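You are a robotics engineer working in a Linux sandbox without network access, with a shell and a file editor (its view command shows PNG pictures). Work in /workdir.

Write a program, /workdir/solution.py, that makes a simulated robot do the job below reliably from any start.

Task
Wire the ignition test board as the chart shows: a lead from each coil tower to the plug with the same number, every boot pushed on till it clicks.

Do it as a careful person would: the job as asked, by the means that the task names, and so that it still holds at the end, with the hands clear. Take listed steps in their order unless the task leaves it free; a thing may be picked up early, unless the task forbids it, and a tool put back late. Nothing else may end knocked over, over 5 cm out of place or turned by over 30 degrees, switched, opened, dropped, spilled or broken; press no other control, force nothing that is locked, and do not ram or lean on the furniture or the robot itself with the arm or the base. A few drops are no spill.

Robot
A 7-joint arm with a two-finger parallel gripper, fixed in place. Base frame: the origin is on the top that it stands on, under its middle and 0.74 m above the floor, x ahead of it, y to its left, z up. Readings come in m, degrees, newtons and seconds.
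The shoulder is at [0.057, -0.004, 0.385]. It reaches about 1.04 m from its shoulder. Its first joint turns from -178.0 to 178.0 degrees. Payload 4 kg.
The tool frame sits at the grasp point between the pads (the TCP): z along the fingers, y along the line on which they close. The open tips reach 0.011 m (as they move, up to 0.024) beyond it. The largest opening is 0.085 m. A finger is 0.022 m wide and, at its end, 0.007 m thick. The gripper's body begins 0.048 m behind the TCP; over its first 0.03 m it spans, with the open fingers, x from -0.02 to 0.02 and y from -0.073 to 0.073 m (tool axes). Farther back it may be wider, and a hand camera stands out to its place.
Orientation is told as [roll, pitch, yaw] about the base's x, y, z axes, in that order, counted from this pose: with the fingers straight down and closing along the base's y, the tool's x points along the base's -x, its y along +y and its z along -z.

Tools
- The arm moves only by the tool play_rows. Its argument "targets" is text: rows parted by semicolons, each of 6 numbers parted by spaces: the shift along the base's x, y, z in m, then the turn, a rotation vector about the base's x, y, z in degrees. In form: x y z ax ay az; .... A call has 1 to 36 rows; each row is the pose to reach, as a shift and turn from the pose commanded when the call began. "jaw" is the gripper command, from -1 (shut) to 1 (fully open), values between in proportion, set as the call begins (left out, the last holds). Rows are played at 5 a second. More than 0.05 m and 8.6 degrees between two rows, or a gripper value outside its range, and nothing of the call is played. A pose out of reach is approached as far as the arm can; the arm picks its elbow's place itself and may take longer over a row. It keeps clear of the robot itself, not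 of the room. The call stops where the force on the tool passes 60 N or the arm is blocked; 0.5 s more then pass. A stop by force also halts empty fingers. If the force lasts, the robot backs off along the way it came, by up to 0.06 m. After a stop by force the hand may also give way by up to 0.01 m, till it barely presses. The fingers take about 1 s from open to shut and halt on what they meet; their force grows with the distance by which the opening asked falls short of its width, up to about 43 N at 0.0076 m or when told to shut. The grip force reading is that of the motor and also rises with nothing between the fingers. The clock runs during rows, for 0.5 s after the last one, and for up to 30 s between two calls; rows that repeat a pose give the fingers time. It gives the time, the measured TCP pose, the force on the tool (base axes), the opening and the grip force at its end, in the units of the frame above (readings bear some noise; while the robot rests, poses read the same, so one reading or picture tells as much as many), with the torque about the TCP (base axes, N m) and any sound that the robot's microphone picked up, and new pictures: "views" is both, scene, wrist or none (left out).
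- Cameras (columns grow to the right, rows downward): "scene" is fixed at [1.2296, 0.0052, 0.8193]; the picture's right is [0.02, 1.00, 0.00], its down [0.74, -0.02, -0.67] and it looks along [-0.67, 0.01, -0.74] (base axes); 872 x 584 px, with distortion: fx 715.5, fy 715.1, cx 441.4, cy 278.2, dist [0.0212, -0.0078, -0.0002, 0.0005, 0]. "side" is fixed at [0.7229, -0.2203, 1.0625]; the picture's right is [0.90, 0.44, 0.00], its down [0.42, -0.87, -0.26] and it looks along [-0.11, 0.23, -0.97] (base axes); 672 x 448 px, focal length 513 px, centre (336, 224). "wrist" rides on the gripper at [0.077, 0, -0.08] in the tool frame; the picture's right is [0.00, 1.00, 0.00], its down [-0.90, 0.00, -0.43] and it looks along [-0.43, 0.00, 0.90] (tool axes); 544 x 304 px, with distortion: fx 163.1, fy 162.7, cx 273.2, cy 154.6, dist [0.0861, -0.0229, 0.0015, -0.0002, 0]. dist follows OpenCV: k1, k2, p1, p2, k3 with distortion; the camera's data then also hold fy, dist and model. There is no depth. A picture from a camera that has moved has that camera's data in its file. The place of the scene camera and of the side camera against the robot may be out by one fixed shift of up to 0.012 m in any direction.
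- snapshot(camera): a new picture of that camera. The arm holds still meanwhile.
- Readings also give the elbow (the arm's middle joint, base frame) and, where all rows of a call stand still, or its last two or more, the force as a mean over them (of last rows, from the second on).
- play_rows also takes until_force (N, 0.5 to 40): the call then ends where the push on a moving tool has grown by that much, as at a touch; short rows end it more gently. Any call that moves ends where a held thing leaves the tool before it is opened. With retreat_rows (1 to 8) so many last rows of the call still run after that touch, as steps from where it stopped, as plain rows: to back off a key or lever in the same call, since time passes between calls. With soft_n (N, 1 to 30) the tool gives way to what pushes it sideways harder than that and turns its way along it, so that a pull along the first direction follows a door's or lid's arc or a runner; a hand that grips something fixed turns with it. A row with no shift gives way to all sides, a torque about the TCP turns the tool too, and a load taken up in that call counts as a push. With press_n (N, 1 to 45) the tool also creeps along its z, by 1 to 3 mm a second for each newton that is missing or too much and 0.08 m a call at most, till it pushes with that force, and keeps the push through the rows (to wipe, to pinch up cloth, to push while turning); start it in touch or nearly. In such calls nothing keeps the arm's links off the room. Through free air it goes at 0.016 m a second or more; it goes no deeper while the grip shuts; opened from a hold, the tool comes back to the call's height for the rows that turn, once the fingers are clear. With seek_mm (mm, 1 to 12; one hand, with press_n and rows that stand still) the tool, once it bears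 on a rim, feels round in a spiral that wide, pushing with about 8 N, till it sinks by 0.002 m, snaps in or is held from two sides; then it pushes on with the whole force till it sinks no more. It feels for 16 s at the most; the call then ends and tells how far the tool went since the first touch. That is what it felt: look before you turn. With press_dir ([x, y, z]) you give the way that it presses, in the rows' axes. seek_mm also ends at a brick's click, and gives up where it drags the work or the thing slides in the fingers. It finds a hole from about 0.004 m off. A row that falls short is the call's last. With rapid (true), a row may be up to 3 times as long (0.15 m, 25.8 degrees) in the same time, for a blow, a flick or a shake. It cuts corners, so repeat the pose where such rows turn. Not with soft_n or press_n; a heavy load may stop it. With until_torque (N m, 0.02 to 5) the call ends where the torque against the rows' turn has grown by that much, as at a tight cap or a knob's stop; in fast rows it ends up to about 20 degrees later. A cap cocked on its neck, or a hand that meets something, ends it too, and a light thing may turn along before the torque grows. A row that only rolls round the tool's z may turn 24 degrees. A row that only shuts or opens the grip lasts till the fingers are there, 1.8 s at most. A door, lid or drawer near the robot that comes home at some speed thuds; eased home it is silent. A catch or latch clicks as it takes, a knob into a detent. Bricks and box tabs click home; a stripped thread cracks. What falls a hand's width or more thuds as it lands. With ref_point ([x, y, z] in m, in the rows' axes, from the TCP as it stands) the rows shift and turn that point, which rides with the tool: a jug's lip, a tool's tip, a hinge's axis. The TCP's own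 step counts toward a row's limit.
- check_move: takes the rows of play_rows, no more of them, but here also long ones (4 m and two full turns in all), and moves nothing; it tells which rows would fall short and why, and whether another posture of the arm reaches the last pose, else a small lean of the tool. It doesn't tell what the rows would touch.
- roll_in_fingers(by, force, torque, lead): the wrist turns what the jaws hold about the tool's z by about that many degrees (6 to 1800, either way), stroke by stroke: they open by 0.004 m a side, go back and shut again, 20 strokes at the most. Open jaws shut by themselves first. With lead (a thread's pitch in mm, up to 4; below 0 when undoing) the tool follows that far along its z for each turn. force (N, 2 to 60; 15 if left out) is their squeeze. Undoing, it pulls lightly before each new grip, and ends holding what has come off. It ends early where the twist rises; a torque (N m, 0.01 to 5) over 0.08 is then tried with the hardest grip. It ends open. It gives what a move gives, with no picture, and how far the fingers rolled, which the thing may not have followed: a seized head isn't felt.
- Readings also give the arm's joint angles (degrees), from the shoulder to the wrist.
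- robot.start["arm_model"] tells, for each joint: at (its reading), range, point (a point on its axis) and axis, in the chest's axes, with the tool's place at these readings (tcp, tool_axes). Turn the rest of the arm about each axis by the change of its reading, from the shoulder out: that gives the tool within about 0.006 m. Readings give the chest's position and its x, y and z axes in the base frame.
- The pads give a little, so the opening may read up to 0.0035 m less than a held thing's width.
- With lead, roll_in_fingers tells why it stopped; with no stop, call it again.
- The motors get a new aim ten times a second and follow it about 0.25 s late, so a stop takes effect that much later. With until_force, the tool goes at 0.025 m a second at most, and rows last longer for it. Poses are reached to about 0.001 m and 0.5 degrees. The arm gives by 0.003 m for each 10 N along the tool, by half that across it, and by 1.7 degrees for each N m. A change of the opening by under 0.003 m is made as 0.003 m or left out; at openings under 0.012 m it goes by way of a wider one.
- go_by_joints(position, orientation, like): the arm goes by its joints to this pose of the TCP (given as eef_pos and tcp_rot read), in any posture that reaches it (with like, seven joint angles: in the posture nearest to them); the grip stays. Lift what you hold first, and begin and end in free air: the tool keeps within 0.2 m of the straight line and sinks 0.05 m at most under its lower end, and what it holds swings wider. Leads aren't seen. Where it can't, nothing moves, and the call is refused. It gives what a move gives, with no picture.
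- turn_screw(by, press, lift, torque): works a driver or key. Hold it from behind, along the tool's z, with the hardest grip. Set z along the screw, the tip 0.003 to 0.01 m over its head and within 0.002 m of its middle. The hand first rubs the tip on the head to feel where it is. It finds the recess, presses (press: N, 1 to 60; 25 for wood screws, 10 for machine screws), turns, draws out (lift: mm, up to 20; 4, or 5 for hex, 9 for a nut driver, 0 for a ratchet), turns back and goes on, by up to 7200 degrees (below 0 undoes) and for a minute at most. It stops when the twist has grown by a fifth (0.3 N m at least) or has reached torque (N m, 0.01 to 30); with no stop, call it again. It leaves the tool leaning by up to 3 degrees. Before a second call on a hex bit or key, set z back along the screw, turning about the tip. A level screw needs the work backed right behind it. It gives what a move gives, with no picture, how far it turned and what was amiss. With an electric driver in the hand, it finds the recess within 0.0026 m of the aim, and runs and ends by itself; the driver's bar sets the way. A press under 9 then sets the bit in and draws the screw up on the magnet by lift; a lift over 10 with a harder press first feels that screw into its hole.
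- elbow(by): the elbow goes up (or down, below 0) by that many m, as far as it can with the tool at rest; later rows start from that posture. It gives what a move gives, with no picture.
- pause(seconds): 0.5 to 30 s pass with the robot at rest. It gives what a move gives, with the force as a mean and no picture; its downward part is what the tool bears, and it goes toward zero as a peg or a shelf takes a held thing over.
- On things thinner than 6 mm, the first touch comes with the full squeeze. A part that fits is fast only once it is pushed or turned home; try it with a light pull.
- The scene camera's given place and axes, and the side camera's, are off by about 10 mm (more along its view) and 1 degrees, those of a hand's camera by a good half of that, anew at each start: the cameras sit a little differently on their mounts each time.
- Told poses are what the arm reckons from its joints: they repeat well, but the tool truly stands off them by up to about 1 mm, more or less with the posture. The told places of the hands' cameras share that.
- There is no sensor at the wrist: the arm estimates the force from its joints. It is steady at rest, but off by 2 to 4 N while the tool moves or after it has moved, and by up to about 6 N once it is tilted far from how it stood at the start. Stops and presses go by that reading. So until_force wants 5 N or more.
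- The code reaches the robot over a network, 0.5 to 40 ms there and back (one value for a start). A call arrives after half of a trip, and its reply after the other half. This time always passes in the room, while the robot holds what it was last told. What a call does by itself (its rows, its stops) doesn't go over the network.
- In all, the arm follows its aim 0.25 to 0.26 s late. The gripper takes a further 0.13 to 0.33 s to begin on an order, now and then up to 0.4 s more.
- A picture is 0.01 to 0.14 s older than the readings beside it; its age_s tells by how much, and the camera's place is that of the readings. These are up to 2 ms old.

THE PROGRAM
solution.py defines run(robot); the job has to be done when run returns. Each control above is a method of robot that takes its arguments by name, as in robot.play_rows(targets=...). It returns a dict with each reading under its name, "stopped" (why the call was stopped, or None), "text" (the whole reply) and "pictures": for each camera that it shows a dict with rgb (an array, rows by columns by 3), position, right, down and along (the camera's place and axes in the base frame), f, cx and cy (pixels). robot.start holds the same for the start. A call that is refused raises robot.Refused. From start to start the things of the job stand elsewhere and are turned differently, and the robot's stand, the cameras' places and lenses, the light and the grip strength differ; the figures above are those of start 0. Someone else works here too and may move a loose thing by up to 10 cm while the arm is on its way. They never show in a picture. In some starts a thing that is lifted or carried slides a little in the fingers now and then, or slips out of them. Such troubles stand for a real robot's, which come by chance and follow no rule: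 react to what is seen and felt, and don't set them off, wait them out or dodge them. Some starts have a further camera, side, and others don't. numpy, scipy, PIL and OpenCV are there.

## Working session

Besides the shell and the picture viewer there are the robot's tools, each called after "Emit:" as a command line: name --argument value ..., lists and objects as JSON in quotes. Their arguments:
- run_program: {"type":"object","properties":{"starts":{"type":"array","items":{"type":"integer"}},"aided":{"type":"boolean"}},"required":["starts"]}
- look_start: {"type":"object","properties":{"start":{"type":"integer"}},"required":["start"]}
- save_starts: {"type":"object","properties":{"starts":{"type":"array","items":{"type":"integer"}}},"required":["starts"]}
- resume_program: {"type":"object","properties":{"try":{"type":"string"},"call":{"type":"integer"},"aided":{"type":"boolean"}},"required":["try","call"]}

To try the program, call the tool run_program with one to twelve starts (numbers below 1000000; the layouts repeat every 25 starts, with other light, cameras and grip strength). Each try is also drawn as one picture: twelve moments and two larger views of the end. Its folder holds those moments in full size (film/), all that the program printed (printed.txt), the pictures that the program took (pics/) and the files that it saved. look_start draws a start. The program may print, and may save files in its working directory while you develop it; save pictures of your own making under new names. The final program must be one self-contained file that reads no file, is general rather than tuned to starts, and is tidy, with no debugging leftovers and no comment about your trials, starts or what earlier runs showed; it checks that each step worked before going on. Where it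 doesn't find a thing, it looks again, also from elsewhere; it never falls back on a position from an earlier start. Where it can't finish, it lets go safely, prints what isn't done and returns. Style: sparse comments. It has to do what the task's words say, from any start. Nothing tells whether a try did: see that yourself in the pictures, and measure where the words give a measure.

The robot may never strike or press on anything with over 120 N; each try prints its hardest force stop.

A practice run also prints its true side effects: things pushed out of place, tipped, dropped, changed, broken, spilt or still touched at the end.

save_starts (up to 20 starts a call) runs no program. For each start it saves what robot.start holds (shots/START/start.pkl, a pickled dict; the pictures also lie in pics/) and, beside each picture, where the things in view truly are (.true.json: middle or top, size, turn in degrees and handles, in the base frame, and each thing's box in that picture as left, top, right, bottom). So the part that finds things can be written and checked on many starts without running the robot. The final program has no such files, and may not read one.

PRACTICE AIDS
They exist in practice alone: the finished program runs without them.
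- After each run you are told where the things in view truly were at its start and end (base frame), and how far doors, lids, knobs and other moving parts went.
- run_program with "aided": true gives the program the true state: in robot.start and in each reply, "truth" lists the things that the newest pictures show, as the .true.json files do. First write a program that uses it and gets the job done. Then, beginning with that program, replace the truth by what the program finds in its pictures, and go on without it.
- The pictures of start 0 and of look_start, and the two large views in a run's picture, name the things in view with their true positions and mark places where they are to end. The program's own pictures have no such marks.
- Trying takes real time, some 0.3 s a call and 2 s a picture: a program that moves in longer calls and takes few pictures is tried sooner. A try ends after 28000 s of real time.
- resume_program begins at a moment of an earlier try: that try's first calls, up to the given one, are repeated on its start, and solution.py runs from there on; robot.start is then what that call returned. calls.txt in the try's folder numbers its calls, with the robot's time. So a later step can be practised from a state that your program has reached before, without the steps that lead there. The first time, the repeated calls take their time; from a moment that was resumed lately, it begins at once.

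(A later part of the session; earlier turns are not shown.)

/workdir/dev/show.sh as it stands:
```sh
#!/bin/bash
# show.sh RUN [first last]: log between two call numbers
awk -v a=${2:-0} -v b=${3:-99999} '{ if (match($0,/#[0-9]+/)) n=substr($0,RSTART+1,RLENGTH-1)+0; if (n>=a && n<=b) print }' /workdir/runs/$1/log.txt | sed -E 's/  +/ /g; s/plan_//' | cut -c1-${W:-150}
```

```bash
cd /workdir && for s in 0 1 3 5 12; do echo "== $s"; W=125 dev/show.sh 015_start$s | awk '/^ L[0-9]/{last=$0; if (show) print; show=0; next} /spot|fetch|drag|shift/{show=1} /in hand/{next} /^FINISH.*sb0/{next} /^START.*sb0/{next} /fitting b/{ if ($0+0==0) {print; next}} {print}' | sed -E 's/ t[0-9]+ n[0-9]//; s/ at \[[^]]*\]//' ; done
```

```text
== 0
 fitting g[-38 5 1] 1.7 (1.2) h45 dip45 s150 spot[-21 8 0]
 L3 #89: b[-16 6 3]10S g[-23 -7 2]7P b[-29 -9 1]11P b[-58 11 2]7
 fitting b[-16 6 3] 0.5 (0.2) h-134 dip35 mid[-3 -4 17]
 fitting g[-23 -7 1] 1.8 (1.3) h33 dip45 s138 spot[-21 11 0]
 L7 #174: b[18 1 1]10P g[24 -1 1]8P b[-58 11 2]7
 fitting b[-19 9 3] 0.6 (0.3) h-146 dip35 mid[-10 -4 17]
START 2 #248 t420 sb1 mv0
 fetch g[24 -1 1] 3.8 mid[7 8 45] to[-21 -16 4] way-89
 L14 #319: g[-19 8 2]7 b[33 -2 1]10P g[38 -2 1]8P
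START 2 #319 t538 sb1 mv1
 fitting g[-19 8 1] 2.3 (1.7) h-110 dip35 s132 spot[-19 13 0]
 L16 #363: b[-12 8 4]10S b[33 -2 1]10P g[38 -2 1]8P
 fitting b[-12 8 4] 0.5 (0.3) h-134 dip45 mid[-8 -2 17]
 fetch g[39 -2 1] 4.5 mid[-11 -16 43] to[-18 -10 4] way-14
 L21 #481: b[-41 -10 1]11P g[-41 -4 1]8P
 fitting g[-41 -4 1] 2.5 (1.4) h33 dip52 s138 spot[-20 9 0]
 L23 #524: b[-10 10 3]10S
 fitting b[-10 10 3] 1.0 (0.6) h-134 dip45 mid[-10 -2 27]
END #577 t1010 real 943 cpu 88 joints 77 b1 b2 b3 b4 g1 g2 g3 g4
== 1
 fitting g[26 2 1] 2.0 (1.4) h-141 dip45 s-24 spot[27 -8 0]
 L3 #96: b[15 12 3]10 b[33 8 1]9 g[29 1 1]7 g[5 21 16]7 b[33 4 1]11 g[38 0 1]7
 fitting b[15 12 3] 0.9 (0.6) h-45 dip52 mid[2 -9 17]
START 2 #165 t268 sb1 mv0
 fitting g[29 1 1] 3.9 (3.0) h-81 dip45 s24 spot[27 -5 0]
 L9 #217: b[21 -7 3]10S g[-24 -8 1]8 g[5 21 16]7
 fitting b[21 -7 3] 0.8 (0.5) h-69 dip25 mid[21 -10 22]
START 3 #290 t471 sb1 mv0
 fetch g[-24 -8 1] 6.6 mid[-1 -14 56] to[45 -13 4] way-15
 L16 #362: b[20 -10 1]11P g[23 -16 1]7P b[-45 -1 1]9P g[-40 -1 1]8P
START 3 #362 t599 sb1 mv1
 fitting g[23 -16 1] 3.5 (2.5) h146 dip45 s30 spot[20 9 0]
 L18 #408: b[16 5 3]9S b[-45 -1 1]9P g[-40 -1 1]8P
 fitting b[16 5 4] 0.4 (0.1) h-57 dip45 mid[21 -4 17]
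 fetch g[-40 -1 1] 7.0 mid[3 -17 45] to[18 -7 4] way164
 L23 #522: b[40 -19 1]11P g[32 -25 1]9P
 fitting g[32 -25 1] 5.5 (3.9) h-33 dip35 s72 spot[17 11 0]
 L25 #568: b[12 8 3]10S
 fitting b[12 9 3] 1.0 (0.6) h-57 dip52 mid[12 -2 22]
END #616 t1038 real 998 cpu 94 joints 85 b1 b2 b3 b4 g1 g2 g3 g4
== 3
 fitting g[-21 -7 1] 2.3 (1.8) h45 dip35 s150 spot[-21 -5 0]
 L3 #81: b[-18 -12 3]10S b[18 -7 1]10 b[-40 -2 1]11P g[-35 -3 1]8P
 fitting b[-18 -12 3] 0.4 (0.2) h-122 dip35 mid[-4 -13 17]
 fitting g[-35 0 1] 2.2 (1.8) h45 dip52 s150 spot[-24 -3 0]
 L7 #168: b[-22 -2 3]10S b[18 -7 1]10P g[24 -9 1]7P
 fitting b[-22 -2 3] 0.4 (0.3) h-122 dip25 mid[-9 -7 17]
 fetch g[24 -8 1] 5.2 mid[6 -7 64] to[-48 -10 4] way-179
 L12 #276: b[-25 -18 1]10P g[-24 -13 1]8P b[40 4 1]11P g[46 2 1]8P
 fitting g[-24 -13 1] 3.2 (2.3) h-110 dip45 s143 spot[-23 -1 0]
 ! #308 play seek row 3: it sank and bears again, or is held from [-4 -4 10] [-2 1 -1] 0.0224
 ! #309 play uf36 row 7: F changed by as much as was asked; the co snap [-4 -4 9] [-3 1 1] 0.0224
 L14 #331: b[40 4 1]11P g[46 2 1]8P
 fitting b[-15 -20 3] 0.3 (0.2) h-110 dip35 mid[-10 -17 17]
 fetch g[46 2 1] 4.5 mid[-19 -15 45] to[-21 -10 4] way0
 L19 #447: b[-45 -15 1]11P g[-44 -8 1]8P
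 fitting g[-44 -8 1] 3.6 (2.5) h45 dip52 s150 spot[-22 -4 0]
 L21 #496: b[-22 -6 3]11S g[3 -7 26]7
 fitting b[-22 -6 3] 0.5 (0.2) h-122 dip25 mid[-17 -1 17]
END #538 t936 real 913 cpu 85 joints 69 b1 b2 b3 b4 g1 g2 g3 g4
== 5
 fitting g[-23 2 1] 1.2 (0.8) h48 dip45 s153 spot[-23 -3 0]
 L3 #80: b[-19 -8 3]9S b[-42 2 1]8P g[-37 -2 1]8P
 fitting b[-20 -8 3] 0.6 (0.3) h-131 dip25 mid[-4 -10 27]
 fetch b[-42 2 1] 3.2 mid[-40 -14 36] to[-48 -13 4] way-164
 L7 #165: b[-24 -16 1]11P g[-25 -11 1]8P b[23 3 1]10P b[23 -8 1]8 g[29 -11 1]8 g[29 1 1]8P
 fitting g[-25 -11 1] 2.5 (2.1) h-107 dip45 s158 spot[-23 3 0]
 L9 #208: b[-20 0 3]10S b[23 3 1]10P b[23 -8 1]8 g[29 -11 1]8 g[29 1 1]8P
 fitting b[-20 0 4] 0.8 (0.4) h-143 dip25 mid[-21 -7 22]
 fetch g[29 1 1] 3.5 mid[1 -16 44] to[-48 -7 4] way-179
 L14 #315: b[-27 -15 1]10P g[-25 -7 1]8P b[23 -8 1]10P g[29 -11 1]8P
 fitting g[-25 -7 1] 2.8 (1.9) h-107 dip35 s158 spot[-25 -3 0]
REFUSED 355 go_by_joints it found no way there; nothing moved
 run FAILED #357 t618 [-13 -3 38]->[-5 9 37] w0.0853
 L16 #367: b[-21 -6 4]8S b[23 -8 1]10P g[29 -11 1]8P
 fitting b[-22 -6 3] 0.3 (0.2) h-119 dip25 mid[-13 -10 17]
 fetch g[28 -11 1] 4.7 mid[-16 -10 55] to[-21 -13 4] way-14
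 L21 #468: b[-45 -15 1]11P g[-44 -8 1]8P
 fitting g[-44 -8 1] 4.4 (1.9) h36 dip52 s141 spot[-21 3 0]
 L23 #521: b[-23 -1 3]7S
 fitting b[-23 -1 3] 0.5 (0.2) h-131 dip15 mid[-29 -7 17]
 looks off grey[-3 3 8] 0.28 #562 t972
END #573 t989 real 950 cpu 88 joints 60 b1 b2 b3 b4 g1 g2 g3 g4
== 12
 fitting g[26 2 1] 1.3 (0.9) h-105 dip45 s0 spot[27 1 0]
 L3 #98: b[37 -1 1]11P g[43 -1 1]8P
 fitting b[22 1 4] 0.5 (0.2) h-57 dip52 mid[18 -6 17]
 fitting g[43 -1 1] 3.2 (1.9) h-81 dip35 s24 spot[27 0 0]
 L7 #198: b[21 -2 3]10S
 fitting b[21 -2 3] 0.5 (0.2) h-57 dip25 mid[21 -8 17]
 fetch g[-20 3 1] 4.3 mid[-10 8 46] to[18 -19 4] way-105
 L12 #303: b[20 6 1]10P g[14 4 3]9P g[35 -6 1]8P b[11 8 2]8P b[-43 2 1]11P g[-41 4 1]8P
 fitting g[14 3 3] 3.5 (2.3) h86 dip52 s18 spot[27 0 0]
 L14 #355: b[11 8 2]10 b[-43 2 1]11P g[-41 4 1]8P g[35 -6 1]7
 fitting b[13 11 4] 0.5 (0.2) h-33 dip52 mid[20 -1 27]
 fitting g[35 -7 1] 4.5 (3.6) h-33 dip25 s82 spot[17 11 0]
 L18 #454: b[9 11 4]10S b[-43 2 1]11P g[-41 4 1]8P
 fitting b[9 11 4] 0.8 (0.5) h-45 dip52 mid[10 -1 17]
 looks off grey[-3 -3 8] 0.22 #505 t890
END #521 t917 real 872 cpu 83 joints 75 b1 b2 b3 b4 g1 g2 g3 g4
```

```bash
cd /workdir && python3 - <<'E'
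import re,glob
for f in sorted(glob.glob('runs/015_*/replies.txt')):
    T=('\n'+open(f).read()).split('\n#')
    out=[]
    for i,t in enumerate(T):
        if 'seek_mm' in t:
            z=lambda t:eval(re.search(r'eef_pos: (\[.*?\])',t).group(1))
            a,b=z(T[i-1]),z(t); g=re.search(r'grasp_force: (\S+)',T[i-1]).group(1); w=re.search(r'grip_width: (\S+)',T[i-1]).group(1)
            c=lambda t:float(re.search(r'clock: (\S+)',t).group(1))
            out.append(f"{t.split()[0]}:{'S' if 'heard: snap' in t else 'x'} w{float(w)*1e3:.0f} dz{(a[2]-b[2])*1e3:.0f} xy{((a[0]-b[0])**2+(a[1]-b[1])**2)**.5*1e3:.0f} {c(t)-c(T[i-1]):.0f}s")
    print(f[9:16],'grip',g,' | '.join(out))
E
grep -A16 '^#69 ' runs/015_start2/replies.txt | grep -E 'stopped|eef|tcp_rot|torque|felt' | cut -c1-400;  grep -A16 -E '^#(68|70) ' runs/015_start2/replies.txt | grep -E 'eef|tcp_rot|stopped' | cut -c1-300
```

```text
start0/ grip 42.6 67:S w22 dz23 xy4 4s | 111:S w19 dz41 xy2 5s | 153:S w22 dz23 xy3 4s | 201:S w18 dz40 xy1 5s | 343:S w21 dz23 xy1 4s | 392:S w18 dz39 xy1 5s | 508:S w22 dz24 xy3 3s | 559:S w18 dz39 xy1 5s
start1/ grip 30.1 76:S w21 dz25 xy0 4s | 122:S w18 dz39 xy2 5s | 194:S w21 dz25 xy1 5s | 240:S w18 dz40 xy1 5s | 391:S w22 dz24 xy1 4s | 432:S w18 dz40 xy2 5s | 548:S w22 dz23 xy3 4s | 599:S w19 dz40 xy1 6s
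start12 grip 41.6 75:S w22 dz25 xy1 3s | 133:S w18 dz41 xy1 5s | 181:S w22 dz27 xy3 6s | 225:S w18 dz38 xy1 4s | 338:S w22 dz22 xy4 5s | 387:S w18 dz39 xy1 5s | 433:S w22 dz20 xy3 5s | 480:S w18 dz37 xy0 5s
start2/ grip 44.8 69:x w22 dz18 xy6 7s | 74:x w22 dz22 xy7 11s | 79:x w22 dz19 xy1 6s | 152:S w21 dz23 xy2 4s | 195:S w18 dz38 xy1 5s | 279:x w22 dz20 xy2 4s | 284:x w22 dz20 xy10 11s | 289:x w22 dz21 xy4 9s | 361:S w22 dz21 xy0 4s | 454:S w18 dz40 xy0 5s | 631:S w22 dz23 xy2 4s | 679:S w18 dz40 xy0 5s
start3/ grip 31.1 61:S w21 dz26 xy0 4s | 105:S w18 dz38 xy2 5s | 150:S w22 dz25 xy1 5s | 193:S w18 dz38 xy1 5s | 308:x w22 dz21 xy4 7s | 364:S w18 dz43 xy1 6s | 479:S w22 dz21 xy1 4s | 519:S w18 dz38 xy1 5s
start5/ grip 28.8 62:S w22 dz25 xy3 5s | 103:S w19 dz41 xy1 5s | 190:S w21 dz24 xy2 7s | 234:S w18 dz41 xy1 5s | 345:S w21 dz26 xy2 6s | 388:S w19 dz41 xy1 5s | 499:S w22 dz26 xy4 7s | 542:S w18 dz41 xy1 5s
eef_pos: [0.4326, -0.1785, 0.1003]
tcp_rot: [-0.1, -47.3, -174.4]
ft_torque: [-0.27, -0.17, 0.0]
stopped in row 3: it sank and bears again, or is held from two sides; the commanded pose is now the measured one
eef_pos: [0.4268, -0.1799, 0.1182]
tcp_rot: [0.1, -45.1, -174.0]
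eef_pos: [0.4326, -0.1785, 0.1003]
tcp_rot: [-0.1, -47.3, -174.4]
eef_pos: [0.4327, -0.1786, 0.0996]
tcp_rot: [0.0, -48.0, -174.7]
stopped in row 7: the force on the tool changed by as much as was asked; the commanded pose now lies on the row's line, as far along as the tool got
eef_pos: [0.4327, -0.1788, 0.1242]
```

```bash
cd /workdir && ls && wc -l src/*.py
```

```text
bak
build.sh
dev
pics
runs
shots
solution.py
src
start0
view
  157 src/1_geom.py
  226 src/2_arm.py
  174 src/3_board.py
  228 src/4_leads.py
  271 src/5_world.py
  382 src/6_plan.py
  289 src/7_job.py
 1727 total
```

```bash
cd /workdir && cat src/7_job.py
```

```text
OVER_BOARD = (-0.17, 0.17, -0.17, 0.08, 0.33)
HELD_WIDTH = {"grey": (0.012, 0.025), "black": (0.01, 0.022), "cable": (0.0012, 0.009)}


class Job:
    def __init__(self, robot):
        self.arm = Arm(robot)
        self.kin = self.arm.kin
        self.random = np.random.default_rng(1)
        self.world = self.error = None
        self.seats = {}
        self.setbacks = self.moves = self.pops = 0

    def noise(self):
        """A random cost that makes each new attempt differ from the last."""
        return self.random.random() * min(0.6 * self.setbacks, 2.5)

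    def travel(self, goals):
        """Takes the empty hand to the first of some postures that has an easy way, else to the easiest."""
        arm, best = self.arm, (np.inf, None)
        for goal in goals:
            best = cheapest([best, free_way(self.world, arm, goal)])
            if best[0] < 1.5:
                break
        if best[1] is not None:
            return arm.run(best[1])
        if arm.position[2] < 0.3:
            arm.move(arm.position + 0.04 * UP - 0.02 * arm.R[:, 2], None, 0.005, until_force=12)
        return False

    def pictures(self, centre, radius, distance, facing=UP, rolled=0.0, keep_out=None):
        """Yields hand camera pictures of a patch of the bench, each from another side."""
        arm, earlier = self.arm, []
        for _ in range(14):
            goals = viewpoints(self.world, arm, self.random, (centre, radius, distance, facing), earlier, rolled, keep_out)
            if self.travel(itertools.islice(goals, 0, 16, 4)):
                if arm.opening < FULL_OPENING - 0.004:
                    arm.set_opening(FULL_OPENING)
                earlier.append(View(arm.snapshot("wrist")))
                yield earlier[-1].picture

    def sights(self, count, *patch, **options):
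        pictures = itertools.islice(self.pictures(*patch, **options), count)
        return [Sight(p, self.error, self.world.board) for p in pictures]

    def look(self, count, *patch, **options):
        sights = self.sights(count, *patch, **options)
        if len(sights) < 3:
            return
        seated = self.world.seated
        for key, boot in list(seated.items()):
            if boot.looks_off(sights) and boot.looks_off(self.sights(5, boot.middle, 0.03, 0.2)):
                del seated[key]
        self.world.update(sights)

    def survey(self, *sides):
        """Looks over the robot's side of the board (1), the board itself (0) or its far side (-1)."""
        board, near = self.world.board, self.world.near
        for side in sides:
            if side:
                self.look(6, board.to_base([0, -0.07, 0]) + 0.32 * side * near, 0.16, 0.27)
            else:
                self.pops = self.arm.pops
                self.look(6, board.to_base([0, -0.05, 0.13]), 0.15, 0.27, keep_out=OVER_BOARD)

    def look_closer(self, boot, count, *patch):
        """The same boot after a closer look; None where it is no longer there."""
        self.look(count, *patch)
        same = [b for b in self.world.loose if b.kind == boot.kind and norm(b.middle - boot.middle) < 0.02]
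        return same[0] if same else None

    def find_the_board(self):
        self.arm.move(self.arm.position * [1, 1, 0] + 0.37 * UP, jaw=1.0)
        rough = find_board(View(self.arm.snapshot("scene")))
        if rough is None:
            raise Unfinished("the board was not found")
        self.world = World(rough, self.kin.shoulder)
        pictures, result = [], None
        for picture in self.pictures(rough.to_base([0.03, -0.03, 0.05]), 0.11, 0.21, UP, 2.5):
            pictures.append(picture)
            result = calibrate(pictures, rough) if len(pictures) >= 6 else None
            if result:
                break
        if not result:
            raise Unfinished("the board could not be measured")
        self.error, board = result
        self.world.board = board
        sights = [Sight(p, self.error, board) for p in pictures]
        towers, _ = read_numbers([(s, board) for s in sights], TOWERS * [1.97, 1, 0] + [0, 0.001, 0.05], True)
        plugs, _ = read_numbers([(s, board) for s in sights], PLUGS * [1, 0, 0] + [0, -0.1415, 0.03], False)
        for kind, numbers, tips in (("grey", towers, TOWERS), ("black", plugs, PLUGS)):
            for number, tip in zip(numbers, tips):
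                self.seats[kind, number] = board.to_base(tip) - SEAT_DEPTH[kind] * UP
        facing = board.R @ unit([0, -1, 1.2])
        self.world.chart = find_chart(self.sights(2, board.to_base([0, 0.15, 0.1]), 0.14, 0.32, facing), board)[0]

    def holds(self, kind):
        return HELD_WIDTH[kind][0] < self.arm.opening < HELD_WIDTH[kind][1]

    def take(self, grasp, kind, boot):
        """Grasps a boot or its cable, unless it has been moved, and lifts it a little."""
        arm, position, R = self.arm, grasp.position, grasp.R
        arm.set_opening(grasp.opening)
        if not self.travel([grasp.approach]):
            return False
        sights = 6 * [Sight(arm.snapshot("wrist"), self.error, self.world.board, arm.opening)]
        if kind != "cable" and boot.shown(sights) > 3 and boot.evidence(sights) < 0.3:
            return False
        arm.move(position - 0.02 * R[:, 2], R, 0.015)
        arm.move(position + (0.0015 if kind == "cable" else 0) * R[:, 2], R, 0.005, until_force=12)
        arm.set_opening(0)
        if self.holds(kind):
            arm.move(position + LIFT * UP, R, 0.015)
        if not self.holds(kind):
            self.let_go(grasp.opening)
        return self.holds(kind)

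    def carry(self, plan, kind, boot):
        """Takes a boot or its cable along a planned way; what doesn't get there is put back."""
        if not self.take(plan.grasp, kind, boot):
            return False
        self.world = self.world.lifted(boot)
        if self.arm.run(plan.way, 0.03, 6) and self.holds(kind):
            return True
        self.put_back(plan.grasp, kind)
        return False

    def put_back(self, grasp, kind):
        arm = self.arm
        if self.holds(kind):
            there = norm(arm.position - grasp.position) < LIFT + 0.03
            arm.move(grasp.position + 0.003 * UP if there else arm.position * [1, 1, 0], None, 0.005, until_force=10)
        self.let_go(grasp.opening)

    def let_go(self, opening):
        """Opens the fingers and draws them straight back, as far as there is room."""
        arm, z = self.arm, self.arm.R[:, 2]
        arm.move(arm.position, arm.R)
        arm.set_opening(opening)
        for back in (RETREAT, 0.1):
            stations = arm.position - np.linspace(APPROACH, back, 3)[:, None] * z
            if along(self.world, self.kin, arm.q, stations, arm.R, hand_spheres(opening), 0.012)[1] < 1.5:
                break
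        else:
            back = APPROACH
        arm.move(arm.position - back * z, None, 0.015)

    def push_on(self, grip, seat, yaw):
        """Feels for the socket and pushes the boot on; True once it has clicked."""
        arm, clicks = self.arm, self.arm.clicks
        position, R = grip.upright(seat + (SEAT_DEPTH[grip.kind] + 0.006) * UP, yaw)
        for shift in (0, 0.007, -0.007):
            arm.move(position + shift * level(R[:, 2]) + 0.006 * UP, R, 0.015)
            if not self.holds(grip.kind):
                break
            arm.move(arm.aim[0] - 0.006 * UP, R, 0.005, until_force=12)
            arm.stand(3, press_n=26, press_dir=[0, 0, -1], seek_mm=7)
            if arm.clicks == clicks and arm.position[2] < position[2] - 0.013:
                arm.move(arm.position - 0.02 * UP, None, 0.003, until_force=36)
            if arm.clicks > clicks:
                return True
            arm.move(arm.position * [1, 1, 0] + (position[2] + 0.006) * UP, None, 0.005)
        return False

    def fit(self, boot, key, plan, anchor):
        """Takes a boot to its tower or plug and pushes it on."""
        seat, choice = self.seats[key], plan.choice
        done = self.carry(plan, boot.kind, boot)
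        if done and not self.push_on(choice.grip, seat, choice.yaw):
            self.arm.follow(plan.way[::-1], 0.03, 6)
            self.put_back(plan.grasp, boot.kind)
            done = False
        if not done:
            self.survey(1, 0)
            return False
        self.let_go(2 * boot.radius + 0.012)
        other_end = choice.spot if anchor is None else anchor
        self.world.seated[key] = Boot(boot.kind, seat, -UP)
        self.world.expect_arch(self.world.seated[key].tail, other_end)
        self.look(6, (seat + other_end) / 2 * [1, 1, 0] + 0.13 * UP, 0.15, 0.27, keep_out=OVER_BOARD)
        return True

    def lay(self, plan, boot):
        """Moves a lead by its cable."""
        laid = plan is not NO_PLAN and self.carry(plan, "cable", boot)
        if laid:
            self.moves += 1
            self.let_go(0.025)
        return laid

    def fetch(self, boots, curl):
        """Lays one of these leads on the robot's side, curling the given way."""
        world = self.world
        boot = min(boots, key=lambda b: 3 * world.covered(b) + 3 * (b not in world.partner) + (b.kind == "black")
                   + 3 * norm(b.middle - world.board.origin) + self.noise())
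        side = -1 if world.is_far(boot) else 1
        boot = self.look_closer(boot, 5, world.lines[boot].mean(0), 0.12, 0.19)
        laid = False
        if boot:
            plan = plan_fetch(self.world, self.kin, boot, curl, self.noise)
            whole = plan.cost < 12 + 4 * self.moves + 2 * self.setbacks
            laid = self.lay(plan if whole else plan_drag(self.world, self.kin, boot, self.noise), boot)
            side = 1 if laid and whole else side
        self.survey(side)
        return laid

    def start_lead(self, number):
        """Fits the grey boot of the lead that lies best, or else lays a lead where and how it is needed."""
        world, seat = self.world, self.seats["grey", number]
        near = [b for b in world.loose if not world.is_far(b)]
        ideal, curl = best_curl(world, self.kin, seat)
        if not near:
            self.survey(*((-1,) if self.setbacks < 2 else (1, 0, -1)))
            return bool(self.world.loose) and self.fetch(self.world.loose, curl)
        options = [(choice.cost + 3 * world.covered(boot), boot) for boot in near if boot.kind == "grey"
                   for choice in fitting_choices(world, self.kin, boot, seat, None, self.noise)[:1]]
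        cost, boot = cheapest(options, (np.inf, None))
        bearable = ideal + 5 + 3 * (len(near) > 2) + 3 * self.moves + self.setbacks
        if cost < bearable:
            boot = self.look_closer(boot, 4, boot.middle, 0.06, 0.17)
            if boot is None:
                self.survey(1)
                return False
            plan = plan_fitting(self.world, self.kin, boot, seat, None, self.noise)
            if plan.cost < bearable + 5:
                return self.fit(boot, ("grey", number), plan, None)
        near = [b for b in self.world.loose if not world.is_far(b)]
        return bool(near) and self.fetch(near, curl)

    def free_end(self, fixed):
        """The loose boot that belongs to a fitted one."""
        world = self.world
        if world.partner.get(fixed) in world.loose:
            return world.partner[fixed]
        spare = [b for b in world.loose if b.kind != fixed.kind and b not in world.partner
                 and norm(b.tail - fixed.tail) < TETHER and world.lines[b][:, 2].max() > 0.1]
        return spare[0] if len(spare) == 1 else None

    def finish_lead(self, fixed, key):
        """Fits the other boot of a half fitted lead, or else moves it to where it can be taken."""
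        boot = self.free_end(fixed)
        self.look(*((4, boot.middle, 0.06, 0.17) if boot else (6, self.world.lines[fixed][-1], 0.12, 0.22)))
        if fixed not in self.world.seated.values():
            return False
        boot = self.free_end(fixed)
        if boot:
            plan = plan_fitting(self.world, self.kin, boot, self.seats[key], fixed.tail, self.noise)
            if plan.cost < 12 + 3 * self.moves + 2 * self.setbacks:
                return self.fit(boot, key, plan, fixed.tail)
        shifted = (boot or self.setbacks > 0) and self.lay(plan_shift(self.world, self.kin, fixed, self.noise), fixed)
        self.survey(0, 1)
        return shifted

    def open_numbers(self):
        """The leads still to do, in the order of their plugs from the far side on."""
        order = sorted(DIGITS, key=lambda n: self.seats["black", n] @ self.world.near)
        return [n for n in order if any((kind, n) not in self.world.seated for kind in OTHER)]

    def next_step(self):
        seated, numbers = self.world.seated, self.open_numbers()
        begun = [(kind, n) for kind, n in seated if n in numbers]
        if not begun:
            return self.start_lead(numbers[0])
        kind, number = begun[self.setbacks // 2 % len(begun)]
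        return self.finish_lead(seated[kind, number], (OTHER[kind], number))

    def wire(self):
        self.find_the_board()
        self.survey(1)
        for _ in range(45):
            count = len(self.world.seated)
            self.setbacks += not self.next_step()
            if len(self.world.seated) > count:
                self.setbacks = self.moves = 0
            if self.arm.pops > self.pops:
                self.survey(0)
            if not self.open_numbers() or self.setbacks + self.moves > 10:
                break
        if self.open_numbers():
            raise Unfinished(f"leads {sorted(self.open_numbers())} are not wired")


def run(robot):
    job = Job(robot)
    try:
        job.wire()
        print("All four leads are on and have clicked.")
    except Unfinished as reason:
        print(f"Not done: {reason}.")
```

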